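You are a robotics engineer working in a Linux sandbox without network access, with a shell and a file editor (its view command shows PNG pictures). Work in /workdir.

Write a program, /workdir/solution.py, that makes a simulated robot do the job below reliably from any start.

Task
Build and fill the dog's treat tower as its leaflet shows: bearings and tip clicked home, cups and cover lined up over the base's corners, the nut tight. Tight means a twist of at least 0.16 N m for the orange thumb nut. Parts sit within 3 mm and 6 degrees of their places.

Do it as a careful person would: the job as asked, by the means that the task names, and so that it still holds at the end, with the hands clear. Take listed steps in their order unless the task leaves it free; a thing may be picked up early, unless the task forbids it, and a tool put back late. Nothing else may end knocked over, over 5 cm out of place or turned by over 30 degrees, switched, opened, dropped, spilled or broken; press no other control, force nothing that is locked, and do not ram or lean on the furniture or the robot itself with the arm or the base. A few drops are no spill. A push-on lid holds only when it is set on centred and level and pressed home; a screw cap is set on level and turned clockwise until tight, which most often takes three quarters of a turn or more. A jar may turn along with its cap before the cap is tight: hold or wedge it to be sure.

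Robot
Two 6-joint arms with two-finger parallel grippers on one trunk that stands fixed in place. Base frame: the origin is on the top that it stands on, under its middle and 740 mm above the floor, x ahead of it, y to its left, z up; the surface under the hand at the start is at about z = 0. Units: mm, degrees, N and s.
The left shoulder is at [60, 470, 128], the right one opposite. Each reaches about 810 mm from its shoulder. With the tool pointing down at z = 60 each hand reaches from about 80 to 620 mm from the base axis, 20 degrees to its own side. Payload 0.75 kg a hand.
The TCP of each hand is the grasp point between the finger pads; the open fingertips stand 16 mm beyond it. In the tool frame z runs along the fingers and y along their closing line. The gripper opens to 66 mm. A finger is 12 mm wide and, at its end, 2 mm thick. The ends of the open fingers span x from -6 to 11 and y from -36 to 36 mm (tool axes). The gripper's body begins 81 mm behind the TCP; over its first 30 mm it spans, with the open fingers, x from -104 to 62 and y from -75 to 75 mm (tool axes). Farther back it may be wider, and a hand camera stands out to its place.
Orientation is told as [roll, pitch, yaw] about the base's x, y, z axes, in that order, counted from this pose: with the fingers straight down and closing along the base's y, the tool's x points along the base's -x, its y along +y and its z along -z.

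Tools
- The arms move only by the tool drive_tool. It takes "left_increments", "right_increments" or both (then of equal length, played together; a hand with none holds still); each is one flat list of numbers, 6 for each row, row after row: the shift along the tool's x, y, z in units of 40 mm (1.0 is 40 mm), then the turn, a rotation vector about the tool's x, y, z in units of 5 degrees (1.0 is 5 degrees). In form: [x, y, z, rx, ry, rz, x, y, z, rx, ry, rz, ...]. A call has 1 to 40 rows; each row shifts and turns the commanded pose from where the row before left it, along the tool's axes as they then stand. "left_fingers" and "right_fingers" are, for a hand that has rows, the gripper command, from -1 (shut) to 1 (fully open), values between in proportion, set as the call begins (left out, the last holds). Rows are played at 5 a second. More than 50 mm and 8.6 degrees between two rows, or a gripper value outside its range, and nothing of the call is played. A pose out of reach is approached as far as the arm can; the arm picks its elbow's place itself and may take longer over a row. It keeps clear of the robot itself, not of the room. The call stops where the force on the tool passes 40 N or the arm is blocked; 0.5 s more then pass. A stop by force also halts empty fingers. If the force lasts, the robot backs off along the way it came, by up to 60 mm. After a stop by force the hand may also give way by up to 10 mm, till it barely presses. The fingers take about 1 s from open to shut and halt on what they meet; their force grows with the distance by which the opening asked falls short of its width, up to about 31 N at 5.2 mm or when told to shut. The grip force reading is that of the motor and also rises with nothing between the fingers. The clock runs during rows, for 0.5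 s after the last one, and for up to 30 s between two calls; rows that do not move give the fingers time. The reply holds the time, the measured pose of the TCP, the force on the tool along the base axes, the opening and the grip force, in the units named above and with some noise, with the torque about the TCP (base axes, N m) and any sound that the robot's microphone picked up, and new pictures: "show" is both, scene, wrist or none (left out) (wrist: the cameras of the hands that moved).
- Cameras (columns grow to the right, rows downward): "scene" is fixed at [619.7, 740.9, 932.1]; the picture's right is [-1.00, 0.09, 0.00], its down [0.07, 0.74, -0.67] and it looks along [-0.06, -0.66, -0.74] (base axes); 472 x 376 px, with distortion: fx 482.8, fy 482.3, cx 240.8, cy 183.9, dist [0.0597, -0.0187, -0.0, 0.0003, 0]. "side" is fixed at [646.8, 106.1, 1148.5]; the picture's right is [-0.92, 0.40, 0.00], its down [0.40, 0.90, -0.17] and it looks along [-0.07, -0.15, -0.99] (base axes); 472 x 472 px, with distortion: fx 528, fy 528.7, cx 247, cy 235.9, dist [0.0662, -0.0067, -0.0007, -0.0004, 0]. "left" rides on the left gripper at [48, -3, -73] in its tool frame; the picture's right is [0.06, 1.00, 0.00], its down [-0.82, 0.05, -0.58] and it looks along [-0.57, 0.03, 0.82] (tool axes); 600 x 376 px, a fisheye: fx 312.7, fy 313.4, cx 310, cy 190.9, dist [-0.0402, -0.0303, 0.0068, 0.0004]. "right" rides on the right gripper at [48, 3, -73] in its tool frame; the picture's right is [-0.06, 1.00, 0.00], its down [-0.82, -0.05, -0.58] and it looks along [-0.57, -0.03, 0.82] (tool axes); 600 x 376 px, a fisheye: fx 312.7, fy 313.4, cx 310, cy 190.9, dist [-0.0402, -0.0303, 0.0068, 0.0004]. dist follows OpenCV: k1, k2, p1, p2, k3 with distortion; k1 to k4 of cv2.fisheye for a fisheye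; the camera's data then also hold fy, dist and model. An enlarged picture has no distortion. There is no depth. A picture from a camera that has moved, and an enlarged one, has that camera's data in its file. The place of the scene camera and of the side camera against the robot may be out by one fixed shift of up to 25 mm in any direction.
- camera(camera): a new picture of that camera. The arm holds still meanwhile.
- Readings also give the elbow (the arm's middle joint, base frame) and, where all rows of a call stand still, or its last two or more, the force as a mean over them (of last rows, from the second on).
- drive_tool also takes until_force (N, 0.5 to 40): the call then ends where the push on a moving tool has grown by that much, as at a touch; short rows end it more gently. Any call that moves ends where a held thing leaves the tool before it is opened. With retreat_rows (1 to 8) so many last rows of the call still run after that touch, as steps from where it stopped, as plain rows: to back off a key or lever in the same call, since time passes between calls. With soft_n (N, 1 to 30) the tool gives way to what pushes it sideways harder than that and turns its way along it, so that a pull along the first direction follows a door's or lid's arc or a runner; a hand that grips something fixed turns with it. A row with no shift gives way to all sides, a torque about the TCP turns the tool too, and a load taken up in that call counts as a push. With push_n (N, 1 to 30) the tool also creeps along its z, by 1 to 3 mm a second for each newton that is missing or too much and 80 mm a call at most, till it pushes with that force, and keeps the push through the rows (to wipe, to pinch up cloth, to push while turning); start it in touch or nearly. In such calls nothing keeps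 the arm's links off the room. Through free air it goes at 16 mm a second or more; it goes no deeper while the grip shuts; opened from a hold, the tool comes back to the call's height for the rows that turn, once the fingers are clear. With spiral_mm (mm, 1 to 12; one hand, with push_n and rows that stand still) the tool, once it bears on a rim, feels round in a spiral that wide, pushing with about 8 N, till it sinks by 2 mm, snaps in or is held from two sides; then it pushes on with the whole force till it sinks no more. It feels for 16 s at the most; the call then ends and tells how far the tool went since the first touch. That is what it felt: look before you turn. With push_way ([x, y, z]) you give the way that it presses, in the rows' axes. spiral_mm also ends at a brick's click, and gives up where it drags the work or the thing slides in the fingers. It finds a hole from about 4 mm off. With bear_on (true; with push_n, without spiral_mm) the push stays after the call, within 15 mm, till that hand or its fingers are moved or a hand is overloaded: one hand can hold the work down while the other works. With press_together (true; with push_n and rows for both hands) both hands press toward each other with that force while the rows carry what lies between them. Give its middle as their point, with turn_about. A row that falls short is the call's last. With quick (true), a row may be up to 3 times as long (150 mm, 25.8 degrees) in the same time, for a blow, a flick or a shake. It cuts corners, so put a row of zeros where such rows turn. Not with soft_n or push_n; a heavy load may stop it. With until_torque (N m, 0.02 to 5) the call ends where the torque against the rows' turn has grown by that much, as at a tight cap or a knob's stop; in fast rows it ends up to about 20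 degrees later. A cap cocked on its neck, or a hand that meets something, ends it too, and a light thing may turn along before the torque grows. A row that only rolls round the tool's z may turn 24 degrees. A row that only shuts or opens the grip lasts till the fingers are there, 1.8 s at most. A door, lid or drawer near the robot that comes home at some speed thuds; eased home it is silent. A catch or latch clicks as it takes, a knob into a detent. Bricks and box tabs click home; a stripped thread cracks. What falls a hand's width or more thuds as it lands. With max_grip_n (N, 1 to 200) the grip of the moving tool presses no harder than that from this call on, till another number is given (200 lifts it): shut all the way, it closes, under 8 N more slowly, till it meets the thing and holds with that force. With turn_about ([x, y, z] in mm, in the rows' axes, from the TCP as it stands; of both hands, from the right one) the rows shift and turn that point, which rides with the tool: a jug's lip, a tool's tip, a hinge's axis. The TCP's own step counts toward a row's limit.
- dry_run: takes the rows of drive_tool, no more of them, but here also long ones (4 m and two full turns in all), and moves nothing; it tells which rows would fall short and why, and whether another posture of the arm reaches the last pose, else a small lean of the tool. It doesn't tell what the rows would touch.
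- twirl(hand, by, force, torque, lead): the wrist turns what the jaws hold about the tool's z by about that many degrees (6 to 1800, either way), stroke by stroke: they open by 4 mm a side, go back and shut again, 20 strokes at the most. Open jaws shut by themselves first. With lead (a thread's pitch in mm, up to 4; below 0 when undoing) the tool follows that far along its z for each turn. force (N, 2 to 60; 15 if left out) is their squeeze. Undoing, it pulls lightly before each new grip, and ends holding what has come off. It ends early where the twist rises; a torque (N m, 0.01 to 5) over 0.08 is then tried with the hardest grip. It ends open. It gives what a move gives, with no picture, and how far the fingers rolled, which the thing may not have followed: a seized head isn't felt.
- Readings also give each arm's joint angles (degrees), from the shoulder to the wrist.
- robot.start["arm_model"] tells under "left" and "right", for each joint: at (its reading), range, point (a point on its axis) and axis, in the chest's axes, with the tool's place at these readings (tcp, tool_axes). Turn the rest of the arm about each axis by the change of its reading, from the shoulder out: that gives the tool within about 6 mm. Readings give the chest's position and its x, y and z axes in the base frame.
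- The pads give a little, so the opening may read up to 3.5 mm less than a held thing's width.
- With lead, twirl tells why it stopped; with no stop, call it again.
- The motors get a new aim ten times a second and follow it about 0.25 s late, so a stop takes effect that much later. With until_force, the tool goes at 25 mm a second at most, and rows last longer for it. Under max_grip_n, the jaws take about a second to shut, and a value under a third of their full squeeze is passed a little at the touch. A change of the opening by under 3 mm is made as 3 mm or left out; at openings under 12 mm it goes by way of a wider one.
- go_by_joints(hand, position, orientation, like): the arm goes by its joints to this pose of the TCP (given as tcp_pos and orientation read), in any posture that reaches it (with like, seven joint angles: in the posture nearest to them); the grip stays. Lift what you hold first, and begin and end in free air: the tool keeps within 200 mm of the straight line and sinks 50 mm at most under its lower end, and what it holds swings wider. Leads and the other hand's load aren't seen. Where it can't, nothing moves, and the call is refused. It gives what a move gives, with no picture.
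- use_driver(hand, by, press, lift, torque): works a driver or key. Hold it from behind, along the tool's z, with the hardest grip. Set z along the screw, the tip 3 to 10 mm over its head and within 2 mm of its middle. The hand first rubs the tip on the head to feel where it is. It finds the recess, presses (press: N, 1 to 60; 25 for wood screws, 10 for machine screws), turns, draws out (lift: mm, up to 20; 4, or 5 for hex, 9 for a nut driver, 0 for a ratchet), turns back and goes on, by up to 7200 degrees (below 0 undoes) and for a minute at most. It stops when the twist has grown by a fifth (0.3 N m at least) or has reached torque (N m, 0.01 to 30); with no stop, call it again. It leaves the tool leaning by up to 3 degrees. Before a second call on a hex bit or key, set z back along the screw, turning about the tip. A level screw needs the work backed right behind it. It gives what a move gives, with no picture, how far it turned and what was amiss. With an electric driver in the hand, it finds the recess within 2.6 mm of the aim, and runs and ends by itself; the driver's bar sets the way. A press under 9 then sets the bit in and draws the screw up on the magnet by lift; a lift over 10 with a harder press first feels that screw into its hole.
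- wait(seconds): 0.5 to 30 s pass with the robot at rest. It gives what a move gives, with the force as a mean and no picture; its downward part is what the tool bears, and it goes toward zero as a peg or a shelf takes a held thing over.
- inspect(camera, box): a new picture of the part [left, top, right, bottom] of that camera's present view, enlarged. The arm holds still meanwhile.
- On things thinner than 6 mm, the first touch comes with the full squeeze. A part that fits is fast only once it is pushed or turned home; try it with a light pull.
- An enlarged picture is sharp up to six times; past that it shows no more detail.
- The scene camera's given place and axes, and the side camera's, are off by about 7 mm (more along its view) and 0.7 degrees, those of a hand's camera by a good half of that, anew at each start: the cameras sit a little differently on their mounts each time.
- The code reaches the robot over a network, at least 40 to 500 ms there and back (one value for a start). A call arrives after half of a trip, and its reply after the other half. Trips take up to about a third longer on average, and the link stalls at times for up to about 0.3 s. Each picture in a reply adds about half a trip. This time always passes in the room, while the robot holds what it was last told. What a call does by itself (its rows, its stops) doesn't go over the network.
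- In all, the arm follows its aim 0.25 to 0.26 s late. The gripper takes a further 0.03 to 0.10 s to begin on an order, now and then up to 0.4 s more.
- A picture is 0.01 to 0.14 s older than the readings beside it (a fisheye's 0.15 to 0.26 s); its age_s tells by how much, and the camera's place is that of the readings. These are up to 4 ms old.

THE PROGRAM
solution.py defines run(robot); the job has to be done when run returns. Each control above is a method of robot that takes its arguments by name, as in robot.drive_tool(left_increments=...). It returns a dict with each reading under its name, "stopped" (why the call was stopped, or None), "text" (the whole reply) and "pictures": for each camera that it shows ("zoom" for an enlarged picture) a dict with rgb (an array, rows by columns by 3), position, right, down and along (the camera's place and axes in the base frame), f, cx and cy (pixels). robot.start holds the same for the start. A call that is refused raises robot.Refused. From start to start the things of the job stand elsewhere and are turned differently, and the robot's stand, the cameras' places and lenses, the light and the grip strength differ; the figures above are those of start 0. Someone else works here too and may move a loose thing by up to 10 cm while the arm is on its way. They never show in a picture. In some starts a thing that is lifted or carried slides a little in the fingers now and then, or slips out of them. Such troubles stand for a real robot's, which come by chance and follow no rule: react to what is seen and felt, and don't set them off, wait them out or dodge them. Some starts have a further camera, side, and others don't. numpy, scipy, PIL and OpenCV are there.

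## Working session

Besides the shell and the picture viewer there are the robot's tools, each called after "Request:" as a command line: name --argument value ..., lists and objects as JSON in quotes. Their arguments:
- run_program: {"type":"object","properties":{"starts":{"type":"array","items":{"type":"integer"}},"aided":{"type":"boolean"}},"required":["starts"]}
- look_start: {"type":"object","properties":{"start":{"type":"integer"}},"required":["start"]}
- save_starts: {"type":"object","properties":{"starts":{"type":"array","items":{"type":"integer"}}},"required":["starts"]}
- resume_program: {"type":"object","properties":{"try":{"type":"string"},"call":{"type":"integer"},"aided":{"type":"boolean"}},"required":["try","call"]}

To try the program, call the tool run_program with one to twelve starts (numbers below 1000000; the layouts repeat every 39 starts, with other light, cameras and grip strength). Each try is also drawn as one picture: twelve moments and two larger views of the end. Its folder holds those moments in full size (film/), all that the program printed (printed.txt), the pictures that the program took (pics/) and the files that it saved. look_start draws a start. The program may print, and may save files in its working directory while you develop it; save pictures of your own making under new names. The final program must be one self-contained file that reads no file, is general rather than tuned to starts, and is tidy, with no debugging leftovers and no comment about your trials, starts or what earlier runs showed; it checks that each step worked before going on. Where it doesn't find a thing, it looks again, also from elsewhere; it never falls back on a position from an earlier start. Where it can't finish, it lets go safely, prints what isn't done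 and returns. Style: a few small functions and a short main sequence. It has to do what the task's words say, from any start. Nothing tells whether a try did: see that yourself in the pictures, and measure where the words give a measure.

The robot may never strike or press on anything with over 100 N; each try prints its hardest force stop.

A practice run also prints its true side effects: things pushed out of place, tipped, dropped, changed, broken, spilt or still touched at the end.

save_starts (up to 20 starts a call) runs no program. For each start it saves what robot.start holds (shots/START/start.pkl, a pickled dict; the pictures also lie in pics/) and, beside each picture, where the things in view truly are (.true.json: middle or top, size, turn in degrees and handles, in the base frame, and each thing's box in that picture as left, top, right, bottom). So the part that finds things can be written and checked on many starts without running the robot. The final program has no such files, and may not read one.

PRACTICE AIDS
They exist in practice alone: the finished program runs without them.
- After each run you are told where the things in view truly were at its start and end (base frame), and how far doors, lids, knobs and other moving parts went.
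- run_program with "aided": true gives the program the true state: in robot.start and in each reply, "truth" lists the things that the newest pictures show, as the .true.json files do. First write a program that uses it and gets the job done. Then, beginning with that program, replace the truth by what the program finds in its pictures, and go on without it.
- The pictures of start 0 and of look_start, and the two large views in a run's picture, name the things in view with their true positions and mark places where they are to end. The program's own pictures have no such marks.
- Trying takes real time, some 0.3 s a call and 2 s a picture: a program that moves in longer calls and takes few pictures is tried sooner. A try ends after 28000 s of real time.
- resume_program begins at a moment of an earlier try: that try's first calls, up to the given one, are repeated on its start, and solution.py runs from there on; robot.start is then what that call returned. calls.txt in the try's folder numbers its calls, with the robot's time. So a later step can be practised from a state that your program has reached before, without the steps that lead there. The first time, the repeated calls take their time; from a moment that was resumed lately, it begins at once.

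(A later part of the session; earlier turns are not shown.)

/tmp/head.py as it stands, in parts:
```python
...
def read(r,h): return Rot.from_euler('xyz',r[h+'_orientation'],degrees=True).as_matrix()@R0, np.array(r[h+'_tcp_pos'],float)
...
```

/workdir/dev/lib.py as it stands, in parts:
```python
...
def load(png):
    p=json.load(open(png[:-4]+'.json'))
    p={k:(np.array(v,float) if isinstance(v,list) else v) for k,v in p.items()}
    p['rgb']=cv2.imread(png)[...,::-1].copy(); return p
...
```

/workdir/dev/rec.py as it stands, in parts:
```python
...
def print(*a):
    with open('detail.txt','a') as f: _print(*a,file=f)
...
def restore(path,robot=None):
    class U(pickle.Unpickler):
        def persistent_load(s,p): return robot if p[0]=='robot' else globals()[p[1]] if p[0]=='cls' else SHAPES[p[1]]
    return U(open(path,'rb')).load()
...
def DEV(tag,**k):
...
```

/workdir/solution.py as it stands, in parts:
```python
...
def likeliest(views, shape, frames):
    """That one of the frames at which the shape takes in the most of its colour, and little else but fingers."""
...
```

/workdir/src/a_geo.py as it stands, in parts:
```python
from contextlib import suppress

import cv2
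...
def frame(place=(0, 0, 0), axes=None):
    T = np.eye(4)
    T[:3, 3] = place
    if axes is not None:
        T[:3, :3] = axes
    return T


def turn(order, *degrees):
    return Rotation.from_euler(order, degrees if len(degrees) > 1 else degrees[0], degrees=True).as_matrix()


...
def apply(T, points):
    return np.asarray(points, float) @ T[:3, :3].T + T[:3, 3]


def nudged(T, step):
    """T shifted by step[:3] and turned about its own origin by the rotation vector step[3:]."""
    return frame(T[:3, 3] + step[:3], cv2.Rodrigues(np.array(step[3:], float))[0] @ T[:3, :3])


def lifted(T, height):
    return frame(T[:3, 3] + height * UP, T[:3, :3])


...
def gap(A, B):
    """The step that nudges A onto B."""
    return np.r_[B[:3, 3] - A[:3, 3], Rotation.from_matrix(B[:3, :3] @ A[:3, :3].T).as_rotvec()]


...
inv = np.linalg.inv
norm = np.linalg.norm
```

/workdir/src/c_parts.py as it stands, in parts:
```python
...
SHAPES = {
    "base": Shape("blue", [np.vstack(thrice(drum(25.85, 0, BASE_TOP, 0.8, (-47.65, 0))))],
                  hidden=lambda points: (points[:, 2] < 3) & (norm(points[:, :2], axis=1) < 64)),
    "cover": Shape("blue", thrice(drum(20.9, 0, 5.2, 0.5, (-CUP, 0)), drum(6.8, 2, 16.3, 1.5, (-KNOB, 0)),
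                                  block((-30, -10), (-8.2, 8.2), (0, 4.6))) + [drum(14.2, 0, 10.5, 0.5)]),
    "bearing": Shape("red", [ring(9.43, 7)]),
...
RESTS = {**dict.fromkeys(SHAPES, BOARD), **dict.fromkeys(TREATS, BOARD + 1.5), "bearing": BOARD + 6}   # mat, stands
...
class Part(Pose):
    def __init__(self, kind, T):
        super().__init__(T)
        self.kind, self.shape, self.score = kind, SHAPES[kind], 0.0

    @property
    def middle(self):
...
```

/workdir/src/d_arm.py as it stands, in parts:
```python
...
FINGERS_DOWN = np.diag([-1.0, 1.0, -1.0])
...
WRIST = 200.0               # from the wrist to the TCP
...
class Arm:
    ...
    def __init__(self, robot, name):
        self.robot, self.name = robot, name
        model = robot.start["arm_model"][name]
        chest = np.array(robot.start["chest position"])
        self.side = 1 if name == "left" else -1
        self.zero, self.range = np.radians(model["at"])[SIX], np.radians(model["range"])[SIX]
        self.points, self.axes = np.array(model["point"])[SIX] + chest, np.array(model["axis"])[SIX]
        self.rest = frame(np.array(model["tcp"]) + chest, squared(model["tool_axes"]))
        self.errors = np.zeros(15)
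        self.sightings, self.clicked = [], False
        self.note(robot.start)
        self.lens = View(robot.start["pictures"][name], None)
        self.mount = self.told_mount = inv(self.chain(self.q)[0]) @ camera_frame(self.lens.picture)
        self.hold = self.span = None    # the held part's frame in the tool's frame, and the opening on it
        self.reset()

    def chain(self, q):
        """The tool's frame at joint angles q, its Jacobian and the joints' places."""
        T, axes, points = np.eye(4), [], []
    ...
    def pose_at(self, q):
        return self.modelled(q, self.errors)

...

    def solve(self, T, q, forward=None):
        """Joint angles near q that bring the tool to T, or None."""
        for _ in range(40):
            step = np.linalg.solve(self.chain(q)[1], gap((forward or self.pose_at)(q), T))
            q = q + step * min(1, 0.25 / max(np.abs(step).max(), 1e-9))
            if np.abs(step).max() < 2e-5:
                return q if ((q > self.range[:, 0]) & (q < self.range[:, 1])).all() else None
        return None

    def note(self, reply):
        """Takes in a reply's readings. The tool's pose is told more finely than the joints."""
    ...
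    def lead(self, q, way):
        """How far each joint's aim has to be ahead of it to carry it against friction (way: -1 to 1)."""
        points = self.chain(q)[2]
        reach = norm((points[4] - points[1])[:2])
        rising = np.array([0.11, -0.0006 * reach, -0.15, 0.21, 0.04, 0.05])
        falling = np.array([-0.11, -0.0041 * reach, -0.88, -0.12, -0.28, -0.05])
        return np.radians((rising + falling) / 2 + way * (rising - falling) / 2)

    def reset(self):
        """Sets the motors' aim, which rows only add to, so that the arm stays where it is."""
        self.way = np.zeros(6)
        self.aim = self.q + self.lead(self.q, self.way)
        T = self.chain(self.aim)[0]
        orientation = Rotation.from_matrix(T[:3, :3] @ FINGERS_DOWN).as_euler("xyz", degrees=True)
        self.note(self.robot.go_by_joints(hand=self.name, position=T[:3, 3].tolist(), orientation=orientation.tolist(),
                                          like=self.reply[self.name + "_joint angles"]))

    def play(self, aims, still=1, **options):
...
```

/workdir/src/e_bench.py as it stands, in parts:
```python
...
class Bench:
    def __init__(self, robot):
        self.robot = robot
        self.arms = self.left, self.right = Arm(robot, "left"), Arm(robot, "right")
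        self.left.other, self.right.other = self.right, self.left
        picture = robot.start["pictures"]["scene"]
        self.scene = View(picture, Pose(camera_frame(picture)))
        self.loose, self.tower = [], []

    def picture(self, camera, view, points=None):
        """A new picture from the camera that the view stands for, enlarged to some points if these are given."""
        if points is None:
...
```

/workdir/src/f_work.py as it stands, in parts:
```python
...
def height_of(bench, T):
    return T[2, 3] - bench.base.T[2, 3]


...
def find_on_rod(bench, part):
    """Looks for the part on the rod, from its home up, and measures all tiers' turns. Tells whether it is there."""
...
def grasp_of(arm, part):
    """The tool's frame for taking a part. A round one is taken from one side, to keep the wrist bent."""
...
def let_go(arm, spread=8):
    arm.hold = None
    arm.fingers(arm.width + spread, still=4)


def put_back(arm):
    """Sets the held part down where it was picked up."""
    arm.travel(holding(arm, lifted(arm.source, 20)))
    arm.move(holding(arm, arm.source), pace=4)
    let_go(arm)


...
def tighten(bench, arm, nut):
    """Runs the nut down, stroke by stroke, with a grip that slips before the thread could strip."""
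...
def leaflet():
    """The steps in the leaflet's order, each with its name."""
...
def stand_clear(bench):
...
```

```bash
cd /workdir && cat src/f_work.py dev/main.py dev/build.py dev/rec.py
```

```text
# ---------------------------------------------------------------- looking at the tower

def watch(bench, arm):
    """Puts a free hand where its camera sees the tower from the side, between the open fingers."""
    goal = arm.facing(apply(bench.base.T, (0, 0, 65)), -25 * arm.side, 25, 300, 0.1)
    if norm(gap(arm.T, goal)[:3]) > 20:
        arm.travel(goal)
        arm.fingers(OPEN)


def on_rod(bench, arm, part, height):
    """The part's frame on the rod: lined up with the base, or if round, turned as suits the arm."""
    T = lifted(bench.base.T, height)
    return T if part.kind in LOBED else frame(T[:3, 3], turn("z", arm.heading_to(T[:3, 3])))


def height_of(bench, T):
    return T[2, 3] - bench.base.T[2, 3]


def twist_of(bench, part):
    return wrapped(yaw_of(part.T) - yaw_of(bench.base.T), 120)


def tower_views(bench):
    whole = np.vstack([outline_of(bench.tower, 10), apply(bench.base.T, (0, 0, ROD + 10))])
    for arm in bench.arms:
        arm.play([])
    return [bench.hand_view(arm, whole) for arm in bench.arms]


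def measure(bench, views, part, doubt):
    """Fits a part at the tower, the tiers' turns and both hands' cameras to the pictures. Returns the part's score."""
    sights = [(bench.picture(arm.name, arm.lens, outline_of([part], 10)), part.shape, part) for arm in bench.arms]
    for view in views:
        view.pose.doubt = (2, 2, 2, 0.3, 0.3, 0.3)
        sights += [(view, each.shape, each) for each in bench.tower if each is not part and each.kind in LOBED]
    for each in bench.tower[1:]:
        each.doubt = (0, 0, 0, 0, 0, 3 * (each.kind in LOBED))
    was = part.T
    part.doubt = doubt + (5 * (part.kind in LOBED),)
    scores = fit(sights, (5, 4, 3, 2, 1.5, 1, 0.7, 0.7))
    DEV('align', sights=sights, was=was, scores=scores, part=part, bench=bench)
    part.doubt = FIXED
    return max(scores[:2])


def align(bench, arm, part):
    """Measures how the hand and the part in it stand to the tower. Tells whether it could."""
    views, part.T = tower_views(bench), arm.T @ arm.hold
    if measure(bench, views, part, (3, 3, 3, 3, 3)) < 0.3:
        slides = [frame((x, 0, z), turn("y", angle)) for x in (-5, 0, 5) for z in (-5, 0, 5) for angle in range(-24, 25, 4)]
        part.T = likeliest(views, part.shape, [arm.T @ frame(PINCH) @ slide @ frame(-PINCH) @ arm.hold for slide in slides])
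        if measure(bench, views, part, (3, 3, 3, 3, 3)) < 0.22:
            return False
    arm.errors[:2] += (apply(arm.lens.T @ inv(arm.mount), PINCH) - apply(arm.T, PINCH))[:2]
    arm.hold = inv(arm.T) @ part.T
    return True


def find_on_rod(bench, part):
    """Looks for the part on the rod, from its home up, and measures all tiers' turns. Tells whether it is there."""
    views = tower_views(bench)
    for each in [each for each in bench.tower[1:] if each.kind in LOBED and each is not part] + [part]:
        heights = np.arange(each.home, ROD + 2, 3) if each is part else [each.home]
        yaws = range(-60, 60, 4) if each.kind in LOBED else [0]
        best = likeliest(views, each.shape, [bench.base.T @ frame((0, 0, height), turn("z", yaw)) for height in heights for yaw in yaws])
        DEV('guess', part=each, best=best)
        each.T = best
    return measure(bench, views, part, (0.5, 0.5, 2, 1, 1)) > 0.25


def find_in_cup(bench, part, cup):
    """Tells whether the treat lies in this cup of the top tier."""
    part.T = lifted(cup, FLOOR)
    views = [bench.hand_view(arm, outline_of([part], 20)) for arm in bench.arms]
    scores = [sample(view.likeness(part.kind), view.project(apply(part.T, ring(6, 13)))[None]).mean() for view in views]
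    DEV('cup', views=views, part=part, scores=np.array(scores))
    return max(scores) > 0.25


# ---------------------------------------------------------------- handling the parts

PINCH = np.array([10.0, 0.0, TIP])      # between the corners of the fingers that are lowest when they lean
LOW = 38.0                              # a height of a carried part's foot that clears the loose ones
STROKE = (22, -48)                      # the left hand's swing about the nut; farther round it nears the leaflet
# for each kind: where the fingers' corners take it, its width there, the grip's force and the tool's lean
GRIPS = {"bearing": ((0, 0, 1), 22, 200, 40), "nut": ((0, 0, 3), 29, 200, 43), "tip": ((0, 0, 3), 17.9, 200, 40),
         "cover": ((-KNOB, 0, 6), 13.6, 200, 22), **dict.fromkeys(TIERS, ((-CUP, 0, 3), 41.9, 200, 30)),
         **dict.fromkeys(TREATS, ((0, 0, 8), 22.2, 4, 43))}


def pinching(place, heading, lean):
    axes = hand_axes(heading, lean)
    return frame(place - axes @ PINCH, axes)


def grasp_of(arm, part):
    """The tool's frame for taking a part. A round one is taken from one side, to keep the wrist bent."""
    spot, _, _, lean = GRIPS[part.kind]
    if part.kind in LOBED:
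        yaw = wrapped(yaw_of(part.T), 120)
        part.T, heading = part.T @ frame(axes=turn("z", yaw - yaw_of(part.T))), 38 - yaw / 2
    else:
        swing = np.interp(norm((part.middle - arm.points[0])[:2]), (480, 620), (35, 0))
        part.T, heading = frame(part.T[:3, 3], turn("z", arm.heading_to(part.middle) - swing * arm.side)), 0
    return part.T @ pinching(spot, heading, lean)


def sight(bench, arm, part):
    """Takes a close look at a loose part and puts it where the hand sees it. Tells whether it is there."""
    view = bench.hand_view(arm, outline_of([part], 15))
    seen = Part(part.kind, best_match(view, part.kind, part.T, 12, 10)[1])
    seen.doubt = (4, 4, 1, 0, 0, 5 * (part.kind in LOBED))
    score = fit([(view, seen.shape, seen)], (5, 3, 2, 1.5, 1, 0.7))[0]
    DEV('sight', view=view, part=seen, was=part.T, score=score)
    if score > 0.25:
        part.T = seen.T
    return score > 0.25


def grip(arm, part):
    """Comes down on a part from just above it and takes hold. Tells whether that worked."""
    spot, width, force, _ = GRIPS[part.kind]
    goal, opening = grasp_of(arm, part), arm.width
    arm.move(lifted(goal, 15), goal, pace=6)
    DEV('down', arm=arm, goal=goal)
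    arm.span = arm.fingers(0, force, 7)
    if not 0.7 * width < arm.span < width + 2:
        DEV('missed', arm=arm, goal=goal)
        arm.fingers(opening)
        arm.move(lifted(goal, 40), pace=10)
        return False
    arm.hold = inv(arm.T) @ part.T
    arm.hold[1, 3] -= apply(arm.hold, spot)[1]
    return True


def pick(bench, arm, part):
    """Lifts a loose part. Tells whether it is in the hand."""
    arm.fingers(GRIPS[part.kind][1] + 14, still=1)
    arm.travel(lifted(grasp_of(arm, part), 40))
    arm.reset()
    if not (sight(bench, arm, part) and grip(arm, part)):
        return False
    arm.source = part.T
    arm.move(lifted(arm.T, LOW - part.T[2, 3]), pace=8)
    return True


def holding(arm, T):
    """The tool's frame that has the held part at T."""
    return T @ inv(arm.hold)


def carry(bench, arm, part, T, over=0.0):
    """Takes the held part low over the board to the tower's side, then up and across to T."""
    radius = 85 + part.shape.radius
    gate = apply(bench.base.T, radius * turn("z", 110 if arm.side > 0 else -80)[:, 0])
    top = max(over, T[2, 3])
    stops = [(*gate[:2], LOW), (*gate[:2], top), (*T[:2, 3], top), T[:3, 3]]
    arm.move(*(holding(arm, frame(stop, T[:3, :3])) for stop in stops), pace=25)
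    arm.reset()


def let_go(arm, spread=8):
    arm.hold = None
    arm.fingers(arm.width + spread, still=4)


def put_back(arm):
    """Sets the held part down where it was picked up."""
    arm.travel(holding(arm, lifted(arm.source, 20)))
    arm.move(holding(arm, arm.source), pace=4)
    let_go(arm)


def thread(bench, arm, part):
    """Brings the held part over the rod's end and starts it down the rod. Tells whether it went on."""
    carry(bench, arm, part, on_rod(bench, arm, part, ROD + 10))
    align(bench, arm, part)
    for attempt in range(6):
        for height in (ROD + 10, ROD + 4, ROD - (5 if part.kind in LOBED else 7))[attempt == 0:]:
            arm.move(holding(arm, on_rod(bench, arm, part, height)), pace=3)
        DEV('peck', arm=arm, goal=holding(arm, on_rod(bench, arm, part, height)))
        if align(bench, arm, part) and height_of(bench, part.T) < ROD - 2.3:
            return True
    put_back(arm)
    return False


def lower(bench, arm, part, height):
    """Slides the held part down the rod and lets it go. Where it binds, the hand eases back and measures again."""
    binds, goal = 0, None
    while goal != height and binds < 3:
        goal = max(height, height_of(bench, arm.T @ arm.hold) - 12)
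        arm.move(holding(arm, on_rod(bench, arm, part, goal)), pace=4)
        if height_of(bench, arm.T @ arm.hold) > goal + 5:
            DEV('BIND', arm=arm, goal=holding(arm, on_rod(bench, arm, part, goal)))
            binds, goal = binds + 1, None
            arm.move(lifted(arm.T, 3), pace=2)
            align(bench, arm, part)


def set_down(bench, arm, part, height):
    """Lowers a part that is on the rod, if the hand still has it, and lets it go."""
    with suppress(Slipped, Trouble):
        if arm.hold is not None:
            lower(bench, arm, part, height + 7)
            if part.kind in LOBED:
                align(bench, arm, part)
            lower(bench, arm, part, height)
    let_go(arm)


def withdraw(bench, arm):
    arm.move(lifted(arm.T, 12), pace=6)
    watch(bench, arm)


def bear_down(arm, T):
    """Pushes down ever harder, along the upright through T, till something snaps in."""
    for force in (10, 15, 20, 25, 30, 34):
        if arm.clicked or not arm.push(arm.solve(lifted(T, (arm.T - T)[2, 3]), arm.q), force, still=3):
            break
        DEV('push%d' % force, arm=arm, goal=T)
    arm.relax()


def press_home(bench, arm, part, width):
    """Presses a part on the rod with the fingers' corners, this far apart, till it has clicked home."""
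    top = pinching(apply(bench.base.T, (0, 0, part.home + outline_of([Part(part.kind, np.eye(4))])[:, 2].max())),
                   arm.heading_to(bench.base.middle), 40)
    for _ in range(3):
        if not arm.clicked:
            arm.travel(lifted(top, 14))
            arm.fingers(width)
            arm.move(lifted(top, -1), pace=3)
            bear_down(arm, top)
        withdraw(bench, arm)
        if find_on_rod(bench, part) and height_of(bench, part.T) < part.home + (2 if arm.clicked else 0.5):
            return
        arm.clicked = False
    raise Trouble(f"the {part.kind} doesn't click home")


def line_up(bench):
    """Sees to it that the tiers and the cover lie right down and over the base's corners."""
    arm, layers = bench.right, [part for part in bench.tower[1:] if part.kind in LOBED]
    for _ in range(6):
        watch(bench, bench.left)
        watch(bench, arm)
        if not find_on_rod(bench, layers[-1]):
            raise Trouble(f"the {layers[-1].kind} part is not to be seen on the rod")
        wrong = [part for part in layers if abs(twist_of(bench, part)) > 2 or height_of(bench, part.T) > part.home + 2]
        DEV('yaws', yaws=np.array([twist_of(bench, part) for part in layers]), h=round(height_of(bench, layers[-1].T), 1))
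        if not wrong:
            return
        part = wrong[0]
        arm.fingers(OPEN if part.kind in TIERS else 30)
        arm.travel(lifted(grasp_of(arm, part), 40))
        arm.reset()
        with suppress(Slipped):
            if grip(arm, part):
                lower(bench, arm, part, part.home)
        let_go(arm)
        withdraw(bench, arm)
    raise Trouble("the cups can't be lined up")


def swing_round(bench, arm, height, start, end):
    """Swings the hand about the rod with the fingers at the nut. Returns the twist on it, in N m."""
    place, heading = apply(bench.base.T, (0, 0, height + 3)), arm.heading_to(bench.base.middle)
    swings = np.linspace(start, end, int(abs(end - start) / 8) + 2)[1:]
    arm.move(*(pinching(place, heading + swing, 43) for swing in swings), pace=36, still=3)
    return arm.reply[arm.name + "_torque"][2]


def tighten(bench, arm, nut):
    """Runs the nut down, stroke by stroke, with a grip that slips before the thread could strip."""
    arm.fingers(44)
    arm.travel(pinching(apply(nut.T, (0, 0, 3)), arm.heading_to(nut.middle), 43))
    (first, last), idle, near_seat, tight, swing = STROKE, [], 0, 0, 0
    for stroke in range(60):
        if stroke % 4 == 0 and not find_on_rod(bench, nut):
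            break
        height = max(nut.home, height_of(bench, nut.T) - 0.24 * (stroke % 4))
        near_seat += height < nut.home + 1
        swing_round(bench, arm, height, swing, first)
        arm.reset()
        arm.fingers(0, 22 if near_seat < 10 else 200, 6)
        swing, step = first, 10 if near_seat else first - last
        while swing > last:
            twist, swing = swing_round(bench, arm, height, swing, swing - step), swing - step
            DEV('twist', h=height, swing=swing, twist=twist, arm=arm)
            tight += near_seat and twist > np.median(idle or [0.1]) + 0.25
            if tight == 2:
                return let_go(arm, 14)
        idle += [twist] * (not near_seat)
        arm.fingers(44)
    raise Trouble("the nut doesn't come tight")


def drop_in(bench, arm, part, cup):
    """Lowers the held treat into a cup, as far as the fingers and the rod allow, and lets it go."""
    spot, _, _, lean = GRIPS[part.kind]
    place, heading = apply(cup, (0, 0, RIM - 3)), arm.heading_to(cup[:3, 3])
    behind_rod = abs(wrapped(yaw_of(cup) - heading)) < 45
    if behind_rod:
        place[2], heading = max(place[2], BOARD + ROD - 80), yaw_of(cup)
    carry(bench, arm, part, frame(place + (16 - spot[2]) * UP, turn("z", heading)), behind_rod * (BOARD + ROD + 10))
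    align(bench, arm, part)
    goal = pinching(place, heading, lean)
    goal[:2, 3] += (place - apply(goal @ arm.hold, part.shape.middle))[:2]
    arm.move(lifted(goal, 10), goal, pace=3)
    DEV('release', arm=arm, goal=goal)
    let_go(arm, 4)
    arm.move(arm.raised(arm.T), pace=20)
    return find_in_cup(bench, part, cup)


# ---------------------------------------------------------------- the leaflet's steps

def relocate(bench, arm, part):
    """Looks for a part round where it was last known, then all over the board."""
    bench.loose.remove(part)
    arm.travel(arm.facing(np.r_[part.middle[:2], BOARD], 0, 8, 250), still=2)
    view = bench.hand_view(arm)
    DEV('pic', view=view)
    found = bench.spot(arm, [view], [part.kind]) or bench.search(arm, [part.kind])
    if not found:
        raise Trouble(f"the {part.kind} part is not to be found")
    DEV('found', at=found[0].T[:3, 3], score=found[0].score)
    bench.loose += found


def deliver(bench, arm, kind, home, bring, arrived):
    """Fetches a part of this kind to the tower, over again if it is missed or slips. Returns the part."""
    for _ in range(6):
        parts = [part for part in bench.loose if part.kind == kind] or bench.search(arm, [kind])
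        if not parts:
            break
        part = min(parts, key=lambda part: norm(part.middle - bench.base.middle))
        bench.loose += [part] * (part not in bench.loose)
        part.home, arm.clicked = home, False
        watch(bench, arm.other)
        try:
            done = pick(bench, arm, part) and bring(part)
        except Slipped as slip:
            DEV('SLIP', kind=kind, at=slip.args[0][:3, 3] - bench.base.T[:3, 3])
            watch(bench, arm)
            done = arrived(part)
            part.T = part.T if done else slip.args[0]
        if done:
            bench.loose.remove(part)
            return part
        relocate(bench, arm, part)
    raise Trouble(f"the {kind} part can't be brought to the tower")


def mount(bench, arm, kind, home):
    part = deliver(bench, arm, kind, home, lambda part: thread(bench, arm, part), lambda part: find_on_rod(bench, part))
    bench.tower.append(part)
    return part


def add_layer(bench, kind, home):
    set_down(bench, bench.right, mount(bench, bench.right, kind, home), home - 1)
    withdraw(bench, bench.right)
    line_up(bench)


def add_bearing(bench, home):
    bearing = mount(bench, bench.left, "bearing", home)
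    set_down(bench, bench.left, bearing, home + 4)
    press_home(bench, bench.left, bearing, 14)


def add_treats(bench, kind):
    arm, tier = bench.left, [part for part in bench.tower if part.kind in TIERS][-1]
    for corner in (-60, 60, 180):
        def cup():
            return tier.T @ frame(axes=turn("z", corner)) @ frame((CUP, 0, 0))

        deliver(bench, arm, kind, None, lambda part: drop_in(bench, arm, part, cup()), lambda part: find_in_cup(bench, part, cup()))
    line_up(bench)


def add_nut(bench):
    nut = mount(bench, bench.left, "nut", NUT)
    set_down(bench, bench.left, nut, NUT + 9)
    tighten(bench, bench.left, nut)
    withdraw(bench, bench.left)


def add_tip(bench):
    arm = bench.left
    tip = mount(bench, arm, "tip", CAP)
    with suppress(Slipped):
        if arm.hold is not None:
            bear_down(arm, holding(arm, on_rod(bench, arm, tip, CAP)))
    let_go(arm)
    press_home(bench, arm, tip, 0)
    line_up(bench)


def leaflet():
    """The steps in the leaflet's order, each with its name."""
    steps = [("finding the parts", Bench.survey)]
    for level, (tier, treat) in enumerate(zip(TIERS, TREATS)):
        home = BASE_TOP + level * TIER_PITCH
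        steps += [(f"{tier} tier", add_layer, tier, home), (f"{tier} bearing", add_bearing, home + SEAT), (f"{treat} treats", add_treats, treat)]
    return steps + [("cover", add_layer, "cover", COVER), ("nut", add_nut), ("tip", add_tip)]


def stand_clear(bench):
    for arm in bench.arms:
        with suppress(Trouble, Slipped):
            if arm.hold is not None:
                put_back(arm)
        with suppress(Trouble):
            let_go(arm)
            arm.park()
def run(robot):
    import traceback
    B=begin(robot,STATE); steps=leaflet()[getattr(B,'stage',0):]; t0=time.time()
    try:
        while steps:
            name,step,*details=steps[0]
            step(B,*details); steps.pop(0)
            B.stage=len(leaflet())-len(steps); mark(B,name.replace(' ','_'))
            if name.startswith('finding'): SUMMARY.append('%d parts, worst %.2f'%(len(B.loose),min(p.score for p in B.loose)))
            if name==UNTIL: break
    except Trouble as trouble:
        print('TROUBLE',trouble); SUMMARY.append('TROUBLE %s in %s'%(trouble,steps[0][0]))
    except Exception:
        SUMMARY.append(traceback.format_exc()[-900:])
    finally:
        try: stand_clear(B)
        finally: B.robot.save(); _print('SUMMARY from %s, %.0f s'%(time.strftime('%H:%M:%S',time.gmtime(t0)),time.time()-t0),{k:round(v) for k,v in WALL.items()},'cpu %.0f:'%time.process_time(),' | '.join(SUMMARY))
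import sys,glob
# build.py main.py  -> solution.py = src/[a-y]_*.py + main
s=''.join(open(f).read() for f in sorted(glob.glob('/workdir/src/[a-y]_*.py')))+''.join(open(f).read() for f in sys.argv[1:])
open('/workdir/solution.py','w').write(s); compile(s,'s','exec')
import pickle,time,os
np.set_printoptions(precision=2,suppress=True,linewidth=170)
_print=print
def print(*a):
    with open('detail.txt','a') as f: _print(*a,file=f)
class Rec:
    """dev: records every call"""
    def __init__(s,robot): s.r=robot; s.start=robot.start; s.Refused=robot.Refused; s.log=[('start',{},robot.start)]; s.first=0; s.notes=[]
    def __getattr__(s,n):
        f=getattr(s.r,n)
        def g(**k):
            t=time.time(); r=f(**k); WALL[n]=WALL.get(n,0)+time.time()-t; s.log.append((n,k,r))
            if r.get('stopped'): print('STOP call',s.n,r['stopped'][:110]); SUMMARY.append('STOP %d %s'%(s.n,r['stopped'].split(':')[1][:30]))
            for l in r['text'].splitlines():
                if l.startswith('heard') and 'snap' not in l: print('call',s.n,l); SUMMARY.append('%d %s'%(s.n,l))
            return r
        return g
    def save(s): pickle.dump([(n,k,{a:b for a,b in r.items() if a!='pictures' or i==0}) for i,(n,k,r) in enumerate(s.log)],open('log.pkl','wb'))
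    @property
    def n(s): return s.first+len(s.log)-1
def checkpoint(B,name):
    class P(pickle.Pickler):
        def persistent_id(s,o):
            if isinstance(o,Rec) or type(o).__name__=='Replay': return ('robot',0)
            if isinstance(o,type) and globals().get(o.__name__) is o and o.__module__==Rec.__module__: return ('cls',o.__name__)
            if isinstance(o,Shape):
                k=[k for k,v in SHAPES.items() if v is o]; return ('shape',k[0])
    with open(f'{name}.pkl','wb') as f: P(f).dump(B)
def restore(path,robot=None):
    class U(pickle.Unpickler):
        def persistent_load(s,p): return robot if p[0]=='robot' else globals()[p[1]] if p[0]=='cls' else SHAPES[p[1]]
    return U(open(path,'rb')).load()
def mark(B,name):
    B.calls=B.robot.n; checkpoint(B,'state_'+name); print('#',name,'call',B.calls)
def begin(robot,state=None):
    robot=Rec(robot)
    if state:
        B=restore(f'/workdir/runs/{state}.pkl',robot); robot.first=B.calls; B.left.other,B.right.other=B.right,B.left; B.left.clicked=B.right.clicked=False; return B
    return Bench(robot)
import copy
DEVLOG=[]
SUMMARY=[]; WALL={}; STATE=None; UNTIL=None
def DEV(tag,**k):
    n='d%03d'%(len(DEVLOG)+1)
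    if tag in ('SLIP','BIND','missed','found'): SUMMARY.append(tag+' '+' '.join(str(v) for kk,v in k.items() if kk in ('kind','at')))
    if tag=='sight':
        print(n,'sight',k['part'].kind,'%.2f'%k['score'],gap(k['was'],k['part'].T)*[1,1,1,57,57,57]); shot(tag,[(k['view'],k['part'].shape,k['part'])])
    elif tag=='align':
        B=k['bench']; print(n,'align',k['part'].kind,np.array(k['scores'][:2]),gap(k['was'],k['part'].T)*[1,1,1,57,57,57],'at',k['part'].T[:3,3]-B.base.T[:3,3],'cams',*[(apply(a.lens.T@inv(a.mount),PINCH)-apply(a.T,PINCH)).round(1) for a in B.arms]); shot(tag,k['sights'])
    elif tag=='guess':
        g=gap(k['part'].T,k['best'])*[1,1,1,57,57,57]
        if np.abs(g).max()>3: print('guess',k['part'].kind,g)
    elif tag=='cup':
        p=k['part']; print(n,'cup',p.kind,k['scores']); shot(tag,[(v,p.shape,p) for v in k['views']])
    elif tag=='twist': print('twist h %.1f %d %.2f w %.1f'%(k['h'],k['swing'],k['twist'],k['arm'].width),*said(k['arm']))
    elif tag=='pic': DEVLOG.append(tag); cv2.imwrite('d%03d_pic.jpg'%len(DEVLOG),k['view'].picture['rgb'][...,::-1])
    elif tag in ('down','shut') and norm(apply(k['arm'].T,PINCH)-apply(k['goal'],PINCH))<2.5: pass
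    elif 'goal' in k:
        a=k['arm']; print(tag,'off',apply(a.T,PINCH)-apply(k['goal'],PINCH),'w',a.width,'F',a.force,' '.join(said(a)))
    else: print(tag,k)
def shot(tag,sights):
    ims=[]
    for view in {id(s[0]):s[0] for s in sights}.values():
        im=np.ascontiguousarray(view.picture['rgb'][...,::-1])
        for v,shape,pose in sights:
            if v is view:
                P,n,k=edge_points(view,shape,pose.T)
                for u,kk in zip(view.project(apply(pose.T,P)),k): cv2.circle(im,tuple(np.round(u*16).astype(int)),16,(255,0,255) if kk else (0,255,0),-1,cv2.LINE_AA,4)
        ims.append(im)
    H=max(i.shape[0] for i in ims);W=max(i.shape[1] for i in ims)
    ims=[cv2.copyMakeBorder(i,0,H-i.shape[0],0,W-i.shape[1],0) for i in ims]
    if len(ims)>1 and len(ims)%2: ims.append(ims[0]*0)
    DEVLOG.append(tag); cv2.imwrite('d%03d_%s.jpg'%(len(DEVLOG),tag),np.vstack([np.hstack(ims[k:k+2]) for k in range(0,len(ims),2)]))
_move=Arm.move
def _logged(self,*goals,**k):
    q0=self.q.copy(); r=_move(self,*goals,**k)
    if hasattr(self.robot,'notes'): self.robot.notes.append((self.name,q0,self.aim.copy(),self.q.copy(),self.way.copy(),self.force,self.solve(goals[-1],self.q),k))
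    return r
Arm.move=_logged
def said(arm):
    t=arm.reply['text']; return [l for l in t.split('\n') if not l.startswith(('left','right','time_s','chest'))]
```

```bash
cd /workdir && python3 - <<'E'
import json,glob
f=glob.glob('shots/0/pics/*scene*.true.json') or glob.glob('shots/0/*scene*.true.json')
t=json.load(open(f[0]))
for x in (t if isinstance(t,list) else t.get('things',t)): print(str(x)[:200])
E
grep -h "^found" runs/03[67]_*/detail.txt | head -30; grep -l Refused runs/*/printed.txt | head; cat dev/lib.py
```

```text
{'name': 'cup tier', 'centre': [601.0, -170.0, 19.0], 'size': [125.0, 114.0, 20.0], 'yaw': 90.0, 'tilt': 0, 'foot_top_z': [9.0, 29.0], 'box': [200, 141, 243, 179]}
{'name': 'liver treat', 'centre': [625.0, 195.0, 17.0], 'size': [23.0, 23.0, 13.0], 'yaw': 90.0, 'tilt': 0, 'foot_top_z': [11.0, 24.0], 'box': [215, 273, 225, 284]}
{'name': 'liver treat', 'centre': [570.0, 255.0, 17.0], 'size': [23.0, 23.0, 13.0], 'yaw': 140.0, 'tilt': 0, 'foot_top_z': [11.0, 24.0], 'box': [242, 296, 254, 308]}
{'name': 'liver treat', 'centre': [515.0, 315.0, 17.0], 'size': [23.0, 23.0, 13.0], 'yaw': -170.0, 'tilt': 0, 'foot_top_z': [11.0, 24.0], 'box': [273, 320, 284, 334]}
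{'name': 'cup tier', 'centre': [455.0, -315.0, 19.0], 'size': [125.0, 114.0, 20.0], 'yaw': 90.0, 'tilt': 0, 'foot_top_z': [9.0, 29.0], 'box': [249, 104, 290, 137]}
{'name': 'spinach treat', 'centre': [570.0, 195.0, 17.0], 'size': [23.0, 23.0, 13.0], 'yaw': 115.0, 'tilt': 0, 'foot_top_z': [11.0, 24.0], 'box': [240, 271, 251, 283]}
{'name': 'spinach treat', 'centre': [515.0, 255.0, 17.0], 'size': [23.0, 23.0, 13.0], 'yaw': 165.0, 'tilt': 0, 'foot_top_z': [11.0, 24.0], 'box': [269, 294, 280, 306]}
{'name': 'spinach treat', 'centre': [625.0, 315.0, 17.0], 'size': [23.0, 23.0, 13.0], 'yaw': -145.0, 'tilt': 0, 'foot_top_z': [11.0, 24.0], 'box': [217, 325, 229, 339]}
{'name': 'cup tier', 'centre': [601.0, -315.0, 19.0], 'size': [125.0, 114.0, 20.0], 'yaw': 90.0, 'tilt': 0, 'foot_top_z': [9.0, 29.0], 'box': [198, 107, 239, 141]}
{'name': 'oat treat', 'centre': [515.0, 195.0, 17.0], 'size': [23.0, 23.0, 13.0], 'yaw': 140.0, 'tilt': 0, 'foot_top_z': [11.0, 24.0], 'box': [265, 269, 277, 281]}
{'name': 'oat treat', 'centre': [625.0, 255.0, 17.0], 'size': [23.0, 23.0, 13.0], 'yaw': -170.0, 'tilt': 0, 'foot_top_z': [11.0, 24.0], 'box': [215, 298, 227, 311]}
{'name': 'oat treat', 'centre': [570.0, 315.0, 17.0], 'size': [23.0, 23.0, 13.0], 'yaw': -120.0, 'tilt': 0, 'foot_top_z': [11.0, 24.0], 'box': [245, 323, 257, 336]}
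{'name': 'treat tower cover', 'centre': [455.0, -170.0, 17.0], 'size': [125.0, 114.0, 16.0], 'yaw': 90.0, 'tilt': 0, 'foot_top_z': [9.0, 25.0], 'box': [254, 141, 298, 175]}
{'name': 'skate bearing', 'centre': [430.0, 180.0, 19.0], 'size': [22.0, 21.0, 7.0], 'yaw': 90.0, 'tilt': 0, 'foot_top_z': [15.0, 22.0], 'box': [304, 261, 314, 271]}
{'name': 'skate bearing', 'centre': [430.0, 240.0, 19.0], 'size': [22.0, 21.0, 7.0], 'yaw': 90.0, 'tilt': 0, 'foot_top_z': [15.0, 22.0], 'box': [309, 284, 319, 296]}
{'name': 'skate bearing', 'centre': [430.0, 300.0, 19.0], 'size': [22.0, 21.0, 7.0], 'yaw': 90.0, 'tilt': 0, 'foot_top_z': [15.0, 22.0], 'box': [315, 311, 325, 322]}
found {'at': array([ 559.36, -200.76,    9.  ]), 'score': 0.6003116038400759}
found {'at': array([ 607.56, -135.07,    9.  ]), 'score': 0.5604125663712226}
found {'at': array([414.59, 221.69,  13.47]), 'score': 0.517475962638855}
found {'at': array([ 529.56, -367.04,    9.  ]), 'score': 0.4750360182935418}
found {'at': array([ 519.7 , -316.92,    9.  ]), 'score': 0.5889114454004444}
found {'at': array([552.48, 102.36,   5.35]), 'score': 0.8053000569343567}
found {'at': array([551.73, 101.46,   5.29]), 'score': 0.8120756149291992}
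found {'at': array([549.68, 101.36,   5.5 ]), 'score': 0.8019223809242249}
found {'at': array([549.83, 100.21,   5.24]), 'score': 0.8212534189224243}
found {'at': array([549.24, 100.79,   5.16]), 'score': 0.8056010007858276}
found {'at': array([549.05, 100.06,   4.94]), 'score': 0.8065553307533264}
found {'at': array([ 504.6, -147. ,    9. ]), 'score': 0.4713273996996415}
found {'at': array([ 543.96, -307.36,    9.  ]), 'score': 0.498954459644149}
found {'at': array([ 568.09, -278.59,    9.  ]), 'score': 0.6617310633431653}
runs/003_start4/printed.txt
runs/017_start4/printed.txt
import sys,glob,pickle,json,os
for _f in sorted(glob.glob('/workdir/src/[a-y]_*.py')): exec(compile(open(_f).read(),_f,'exec'))
np.set_printoptions(precision=2,suppress=True,linewidth=170)
def load(png):
    p=json.load(open(png[:-4]+'.json'))
    p={k:(np.array(v,float) if isinstance(v,list) else v) for k,v in p.items()}
    p['rgb']=cv2.imread(png)[...,::-1].copy(); return p
def overlay(view,items,txt='',sc=1):
    im=cv2.resize(np.clip(view.rgb[...,::-1],0,255).astype(np.uint8),None,fx=sc,fy=sc,interpolation=cv2.INTER_CUBIC)
    for shape,T in items:
        P,n,k=edge_points(view,shape,T)
        for u,kk in zip((view.project(apply(T,P))+0.5)*sc-0.5,k): cv2.circle(im,tuple(np.round(u*16).astype(int)),16,(255,0,255) if kk else (0,255,0),-1,cv2.LINE_AA,4)
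    cv2.putText(im,txt,(4,14),0,0.5,(0,0,255),1); return im
def sheet(ims,cols,out='/tmp/a.png',sc=1):
    ims=[cv2.resize(i,None,fx=sc,fy=sc,interpolation=cv2.INTER_AREA) for i in ims]
    H=max(i.shape[0] for i in ims);W=max(i.shape[1] for i in ims)
    ims=[cv2.copyMakeBorder(i,0,H-i.shape[0],0,W-i.shape[1],0) for i in ims]
    while len(ims)%cols: ims.append(ims[0]*0)
    cv2.imwrite(out,np.vstack([np.hstack(ims[k:k+cols]) for k in range(0,len(ims),cols)]))
def world(s=0):
    o=np.array([-50,-50,0.]) if s%39 in (22,33,36) else np.zeros(3)
    B=[('teal',(613,-170,9)),('pink',(613,-315,9)),('yellow',(467,-315,9)),('cover',(467,-170,9)),('base',(505,-10,9)),('nut',(615,105,9)),('tip',(550,105,9))]+[('bearing',(430,y,15)) for y in (180,240,300)]
    for i,y in enumerate((195,255,315)):
        for j,x in enumerate((515,570,625)): B.append((('oat','spinach','liver')[(i+j)%3],(x,y,10.5)))
    return [(n,frame(o+p)) for n,p in B]
class Rb:
    def __init__(self,s): self.start=pickle.load(open(f'/workdir/shots/{s}/start.pkl','rb'))
class Replay:
    """plays a run's replies back in order; skips to the next picture when one is asked for"""
    Refused=RuntimeError
    def __init__(s,run,i=0):
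        s.run=run; s.log=pickle.load(open(f'/workdir/runs/{run}/log.pkl','rb')); s.start=s.last=s.log[0][2]; s.i=i
        calls=[j for j,l in enumerate(s.log) if l[0] in ('camera','inspect')]
        s.files=dict(zip(calls,sorted(glob.glob(f'/workdir/runs/{run}/pics/*.png'),key=lambda f:int(f.split('/')[-1].split('_')[0]))[-len(calls):]))
    def drive_tool(s,**k):
        if s.i+1<len(s.log) and s.log[s.i+1][0] not in ('camera','inspect'): s.i+=1; s.last=s.log[s.i][2]
        return s.last
    go_by_joints=wait=drive_tool
    def camera(s,**k):
        s.i+=1
        while s.log[s.i][0] not in ('camera','inspect'): s.last=s.log[s.i][2]; s.i+=1
        name='zoom' if s.log[s.i][0]=='inspect' else s.log[s.i][1]['camera']
        return {'text':'','pictures':{name:load(s.files[s.i])}}
    inspect=camera
def replay(run,state,first=0):
    """the bench at a checkpoint of a run, with the run's replies played back"""
    R=Replay(run); B=begin(R,f'{run}/state_{state}' if '/' not in state else state); R.i=B.calls-first; return B
exec(open('/workdir/dev/rec.py').read())
os.makedirs('/tmp/w',exist_ok=True); os.chdir('/tmp/w'); print=_print
def aims_of(run,name,s=4):
    """replays the commanded pose of one arm: yields (i,call,kwargs,reply,aim,q)"""
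    A=Arm(Rb(s),name); T=None
    for i,(n,k,r) in enumerate(pickle.load(open(f'/workdir/runs/{run}/log.pkl','rb'))):
        if n=='go_by_joints' and k['hand']==name: T=frame(k['position'],turn('xyz',*k['orientation'])@FINGERS_DOWN)
        elif n=='drive_tool' and name+'_increments' in k and T is not None:
            for row in np.reshape(k[name+'_increments'],(-1,6)): T=T@frame(row[:3]*40,cv2.Rodrigues(np.radians(row[3:]*5))[0])
        else: continue
        A.note(r); yield i,n,k,r,A.solve(T,A.q,lambda q:A.chain(q)[0]),A.q,A
        if r['stopped']: T=None
```

View /workdir/start0/pics/000_scene.png

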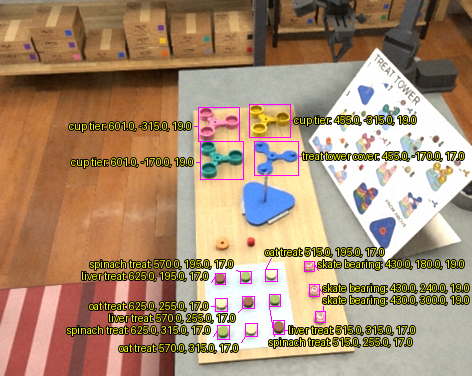

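```bash
cd /workdir && cat > /tmp/reach.py <<'E'
exec(open('/workdir/dev/lib.py').read())
B=restore('/workdir/runs/037_start31/state_finding_the_parts.pkl')
for kind,arm,ys in (('teal',B.right,range(-400,-90,30)),('cover',B.right,range(-400,-90,30)),('liver',B.left,range(60,400,40)),('bearing',B.left,range(60,400,40)),('nut',B.left,range(60,400,40))):
    print(kind, list(range(420,700,30)))
    for y in ys:
        row=[]
        for x in range(420,700,30):
            p=Part(kind,frame((x,y,RESTS[kind]))); T=grasp_of(arm,p)
            w=[norm(apply(inv(nudged(np.eye(4),arm.errors[:6]))@lifted(T,h),(0,0,-WRIST))-arm.points[1]) for h in (0,40)]
            row.append('%d'%max(w))
        print('%5d'%y,' '.join(row))
E
python3 /tmp/reach.py; grep -h -B3 Refused runs/017_start4/printed.txt | tail -8
```

```text
teal [420, 450, 480, 510, 540, 570, 600, 630, 660, 690]
 -400 248 275 302 330 358 387 416 445 474 503
 -370 248 275 303 330 359 387 416 445 474 503
 -340 252 279 306 333 361 390 418 447 476 505
 -310 259 285 312 339 367 394 423 451 480 509
 -280 270 295 321 347 374 401 429 457 485 514
 -250 283 307 332 357 384 410 438 465 493 521
 -220 299 321 345 370 395 421 448 475 502 530
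 -190 317 338 361 384 409 434 460 486 513 540
 -160 336 356 378 401 424 449 474 499 525 552
 -130 357 376 397 418 441 464 489 513 539 565
 -100 379 397 417 437 459 482 505 529 554 579
cover [420, 450, 480, 510, 540, 570, 600, 630, 660, 690]
 -400 268 294 322 349 377 406 434 463 492 521
 -370 270 296 323 351 379 407 435 464 493 522
 -340 275 301 328 355 383 411 439 467 496 525
 -310 284 309 335 362 389 416 444 472 501 529
 -280 295 320 345 371 397 424 451 479 507 535
 -250 309 332 357 382 408 434 461 488 515 543
 -220 325 347 371 395 420 445 472 498 525 552
 -190 343 364 386 410 434 459 484 510 536 563
 -160 362 383 404 426 449 473 498 523 549 575
 -130 383 402 423 444 466 490 513 538 563 588
 -100 405 423 443 463 485 507 530 554 578 603
liver [420, 450, 480, 510, 540, 570, 600, 630, 660, 690]
   60 427 442 459 479 500 522 544 568 591 615
  100 404 418 434 453 474 497 520 544 568 593
  140 386 398 413 431 451 473 497 522 547 573
  180 362 382 396 412 431 452 476 502 528 554
  220 338 361 381 396 414 434 458 484 510 537
  260 316 339 364 383 400 420 442 467 495 522
  300 296 321 347 372 389 407 429 454 482 510
  340 280 306 332 359 380 398 419 443 470 499
  380 267 294 321 348 373 391 411 435 462 491
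bearing [420, 450, 480, 510, 540, 570, 600, 630, 660, 690]
   60 436 451 468 488 509 531 554 577 601 625
  100 413 427 444 462 483 506 530 554 578 603
  140 393 407 422 440 460 483 507 532 557 582
  180 370 389 404 421 440 462 486 512 537 564
  220 345 368 388 404 423 444 467 493 520 547
  260 323 347 371 391 409 429 452 477 504 532
  300 303 328 354 380 397 416 439 464 491 519
  340 287 313 339 366 387 406 428 453 480 509
  380 274 301 328 355 380 399 420 445 472 500
nut [420, 450, 480, 510, 540, 570, 600, 630, 660, 690]
   60 425 440 458 477 499 521 543 567 590 614
  100 403 417 433 452 473 496 519 543 567 592
  140 384 397 412 429 449 472 496 521 546 572
  180 361 380 394 410 429 451 475 501 527 553
  220 336 359 379 395 412 433 456 483 509 536
  260 314 338 363 381 398 418 441 466 494 521
  300 294 319 345 371 387 406 428 453 480 509
  340 278 304 330 357 378 396 418 442 469 498
  380 265 292 319 346 371 389 410 434 461 490
           ~~~~~~~~~~~~^^
Refused: it found no way there; nothing moved
```

```bash
cd /workdir && python3 - <<'E'
import re
def sub(f,a,b):
    s=open(f).read(); assert s.count(a)==1,(f,a,s.count(a)); open(f,'w').write(s.replace(a,b))
sub('src/a_geo.py','from contextlib import suppress\n','''"""Builds and fills the dog's treat tower.

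The parts are found by fitting their shapes to the cameras' pictures, which also tells each arm's errors. The right hand
stacks the tiers and the cover; the left brings the bearings, the treats, the nut and the tip. The free hand watches.
"""
from contextlib import suppress
''')
sub('src/c_parts.py','''        self.kind, self.shape, self.score = kind, SHAPES[kind], 0.0
''','''        self.kind, self.shape, self.score = kind, SHAPES[kind], 0.0
        self.home = None                # its height on the rod when it is right down
''')
sub('src/d_arm.py','''        self.hold = self.span = None    # the held part's frame in the tool's frame, and the opening on it
        self.reset()
''','''        self.hold = self.span = None    # the held part's frame in the tool's frame, and the opening on it
        self.source = self.other = None     # where the held part lay, and the other arm
        self.aim, self.way = self.q, np.zeros(6)
        self.reset()
''')
sub('src/d_arm.py','def solve(self, T, q, forward=None):','def solve(self, T, q):')
sub('src/d_arm.py','gap((forward or self.pose_at)(q), T)','gap(self.pose_at(q), T)')
sub('src/d_arm.py','''        self.way = np.zeros(6)
        self.aim = self.q + self.lead(self.q, self.way)
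        T = self.chain(self.aim)[0]
        orientation = Rotation.from_matrix(T[:3, :3] @ FINGERS_DOWN).as_euler("xyz", degrees=True)
        self.note(self.robot.go_by_joints(hand=self.name, position=T[:3, 3].tolist(), orientation=orientation.tolist(),
                                          like=self.reply[self.name + "_joint angles"]))
''','''        aim = self.q + self.lead(self.q, 0)
        T = self.chain(aim)[0]
        orientation = Rotation.from_matrix(T[:3, :3] @ FINGERS_DOWN).as_euler("xyz", degrees=True)
        with suppress(self.robot.Refused):
            self.note(self.robot.go_by_joints(hand=self.name, position=T[:3, 3].tolist(), orientation=orientation.tolist(),
                                              like=self.reply[self.name + "_joint angles"]))
            self.aim, self.way = aim, np.zeros(6)
''')
sub('src/e_bench.py','''        self.loose, self.tower = [], []

''','''        self.loose, self.tower = [], []
        self.base = self.strip = None   # the tower's base, and the range of x in which the parts lie

''')
sub('src/f_work.py','''    was = part.T
    part.doubt = doubt''','''    DEV('was', T=part.T)
    part.doubt = doubt''')
sub('src/f_work.py',"DEV('align', sights=sights, was=was, scores","DEV('align', sights=sights, scores")
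sub('dev/rec.py',"    if tag=='sight':","    if tag=='was': WAS[:]=[k['T']]; return\n    if tag=='align': k['was']=WAS[0]\n    if tag=='sight':")
sub('dev/rec.py',"DEVLOG=[]","DEVLOG=[]; WAS=[]")
sub('src/f_work.py','''        best = likeliest(views, each.shape, [bench.base.T @ frame((0, 0, height), turn("z", yaw)) for height in heights for yaw in yaws])
        DEV('guess', part=each, best=best)
        each.T = best
''','''        frames = [bench.base.T @ frame((0, 0, height), turn("z", yaw)) for height in heights for yaw in yaws]
        each.T = likeliest(views, each.shape, frames)
''')
sub('src/f_work.py','''    """Runs the nut down, stroke by stroke, with a grip that slips before the thread could strip."""''',
'''    """Runs the nut down, stroke by stroke, with a grip that slips before the thread could strip. Returns its twist."""''')
sub('src/f_work.py','''            tight += near_seat and twist > np.median(idle or [0.1]) + 0.25
            if tight == 2:
                return let_go(arm, 14)
''','''            friction = np.median(idle or [0.1])
            tight += near_seat and twist > friction + TIGHT
            if tight == 2:
                let_go(arm, 14)
                return twist - friction
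''')
sub('src/f_work.py','''STROKE = (22, -48)                      # the left hand's swing about the nut; farther round it nears the leaflet
''','''STROKE = (22, -48)                      # the left hand's swing about the nut; farther round it nears the leaflet
TIGHT = 0.25                            # the twist to bring on the nut, in N m, with a margin for the reading's noise
''')
sub('src/f_work.py','''    tighten(bench, bench.left, nut)
    withdraw''','''    print(f"the nut holds a twist of {tighten(bench, bench.left, nut):.2f} N m")
    withdraw''')
sub('src/f_work.py','''        if find_on_rod(bench, part) and height_of(bench, part.T) < part.home + (2 if arm.clicked else 0.5):
            return
''','''        if find_on_rod(bench, part) and height_of(bench, part.T) < part.home + (2 if arm.clicked else 0.5):
            print(f"the {part.kind} {'has clicked' if arm.clicked else 'lies'} home, {height_of(bench, part.T):.1f} mm up the rod")
            return
''')
sub('src/f_work.py','''def stand_clear(bench):
    for arm in bench.arms:
        with suppress(Trouble, Slipped):
            if arm.hold is not None:
                put_back(arm)
        with suppress(Trouble):
''','''def stand_clear(bench):
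    """Puts down whatever is still held and takes both hands away."""
    for arm in bench.arms:
        with suppress(Trouble, Slipped, bench.robot.Refused):
            if arm.hold is not None:
                put_back(arm)
        with suppress(Trouble, bench.robot.Refused):
''')
open('src/z_main.py','w').write('''

def run(robot):
    bench, steps = Bench(robot), leaflet()
    try:
        while steps:
            name, step, *details = steps[0]
            step(bench, *details)
            steps.pop(0)
        print("the tower is built and filled")
    except (Trouble, Slipped, robot.Refused, np.linalg.LinAlgError) as trouble:
        print(f"stopped: {trouble}. Not done:", ", ".join(name for name, *_ in steps))
    finally:
        stand_clear(bench)
'''.replace("name, step, *details = steps[0]","_, step, *details = steps[0]"))
open('dev/final.py','w').write('''import glob,re
s=''.join(open(f).read() for f in sorted(glob.glob('/workdir/src/[a-z]_*.py')))
s=re.sub(r'(?m)^ *DEV\\(.*\\n','',s); assert 'DEV' not in s
compile(s,'s','exec'); open('/workdir/solution.py','w').write(s); print(len(s.splitlines()),'lines, longest',max(map(len,s.splitlines())))
''')
E
python3 dev/final.py; python3 -m pyflakes solution.py 2>&1 | head; awk 'length>130' solution.py | wc -l
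```

```text
1199 lines, longest 145
python3.13: No module named pyflakes
5
```

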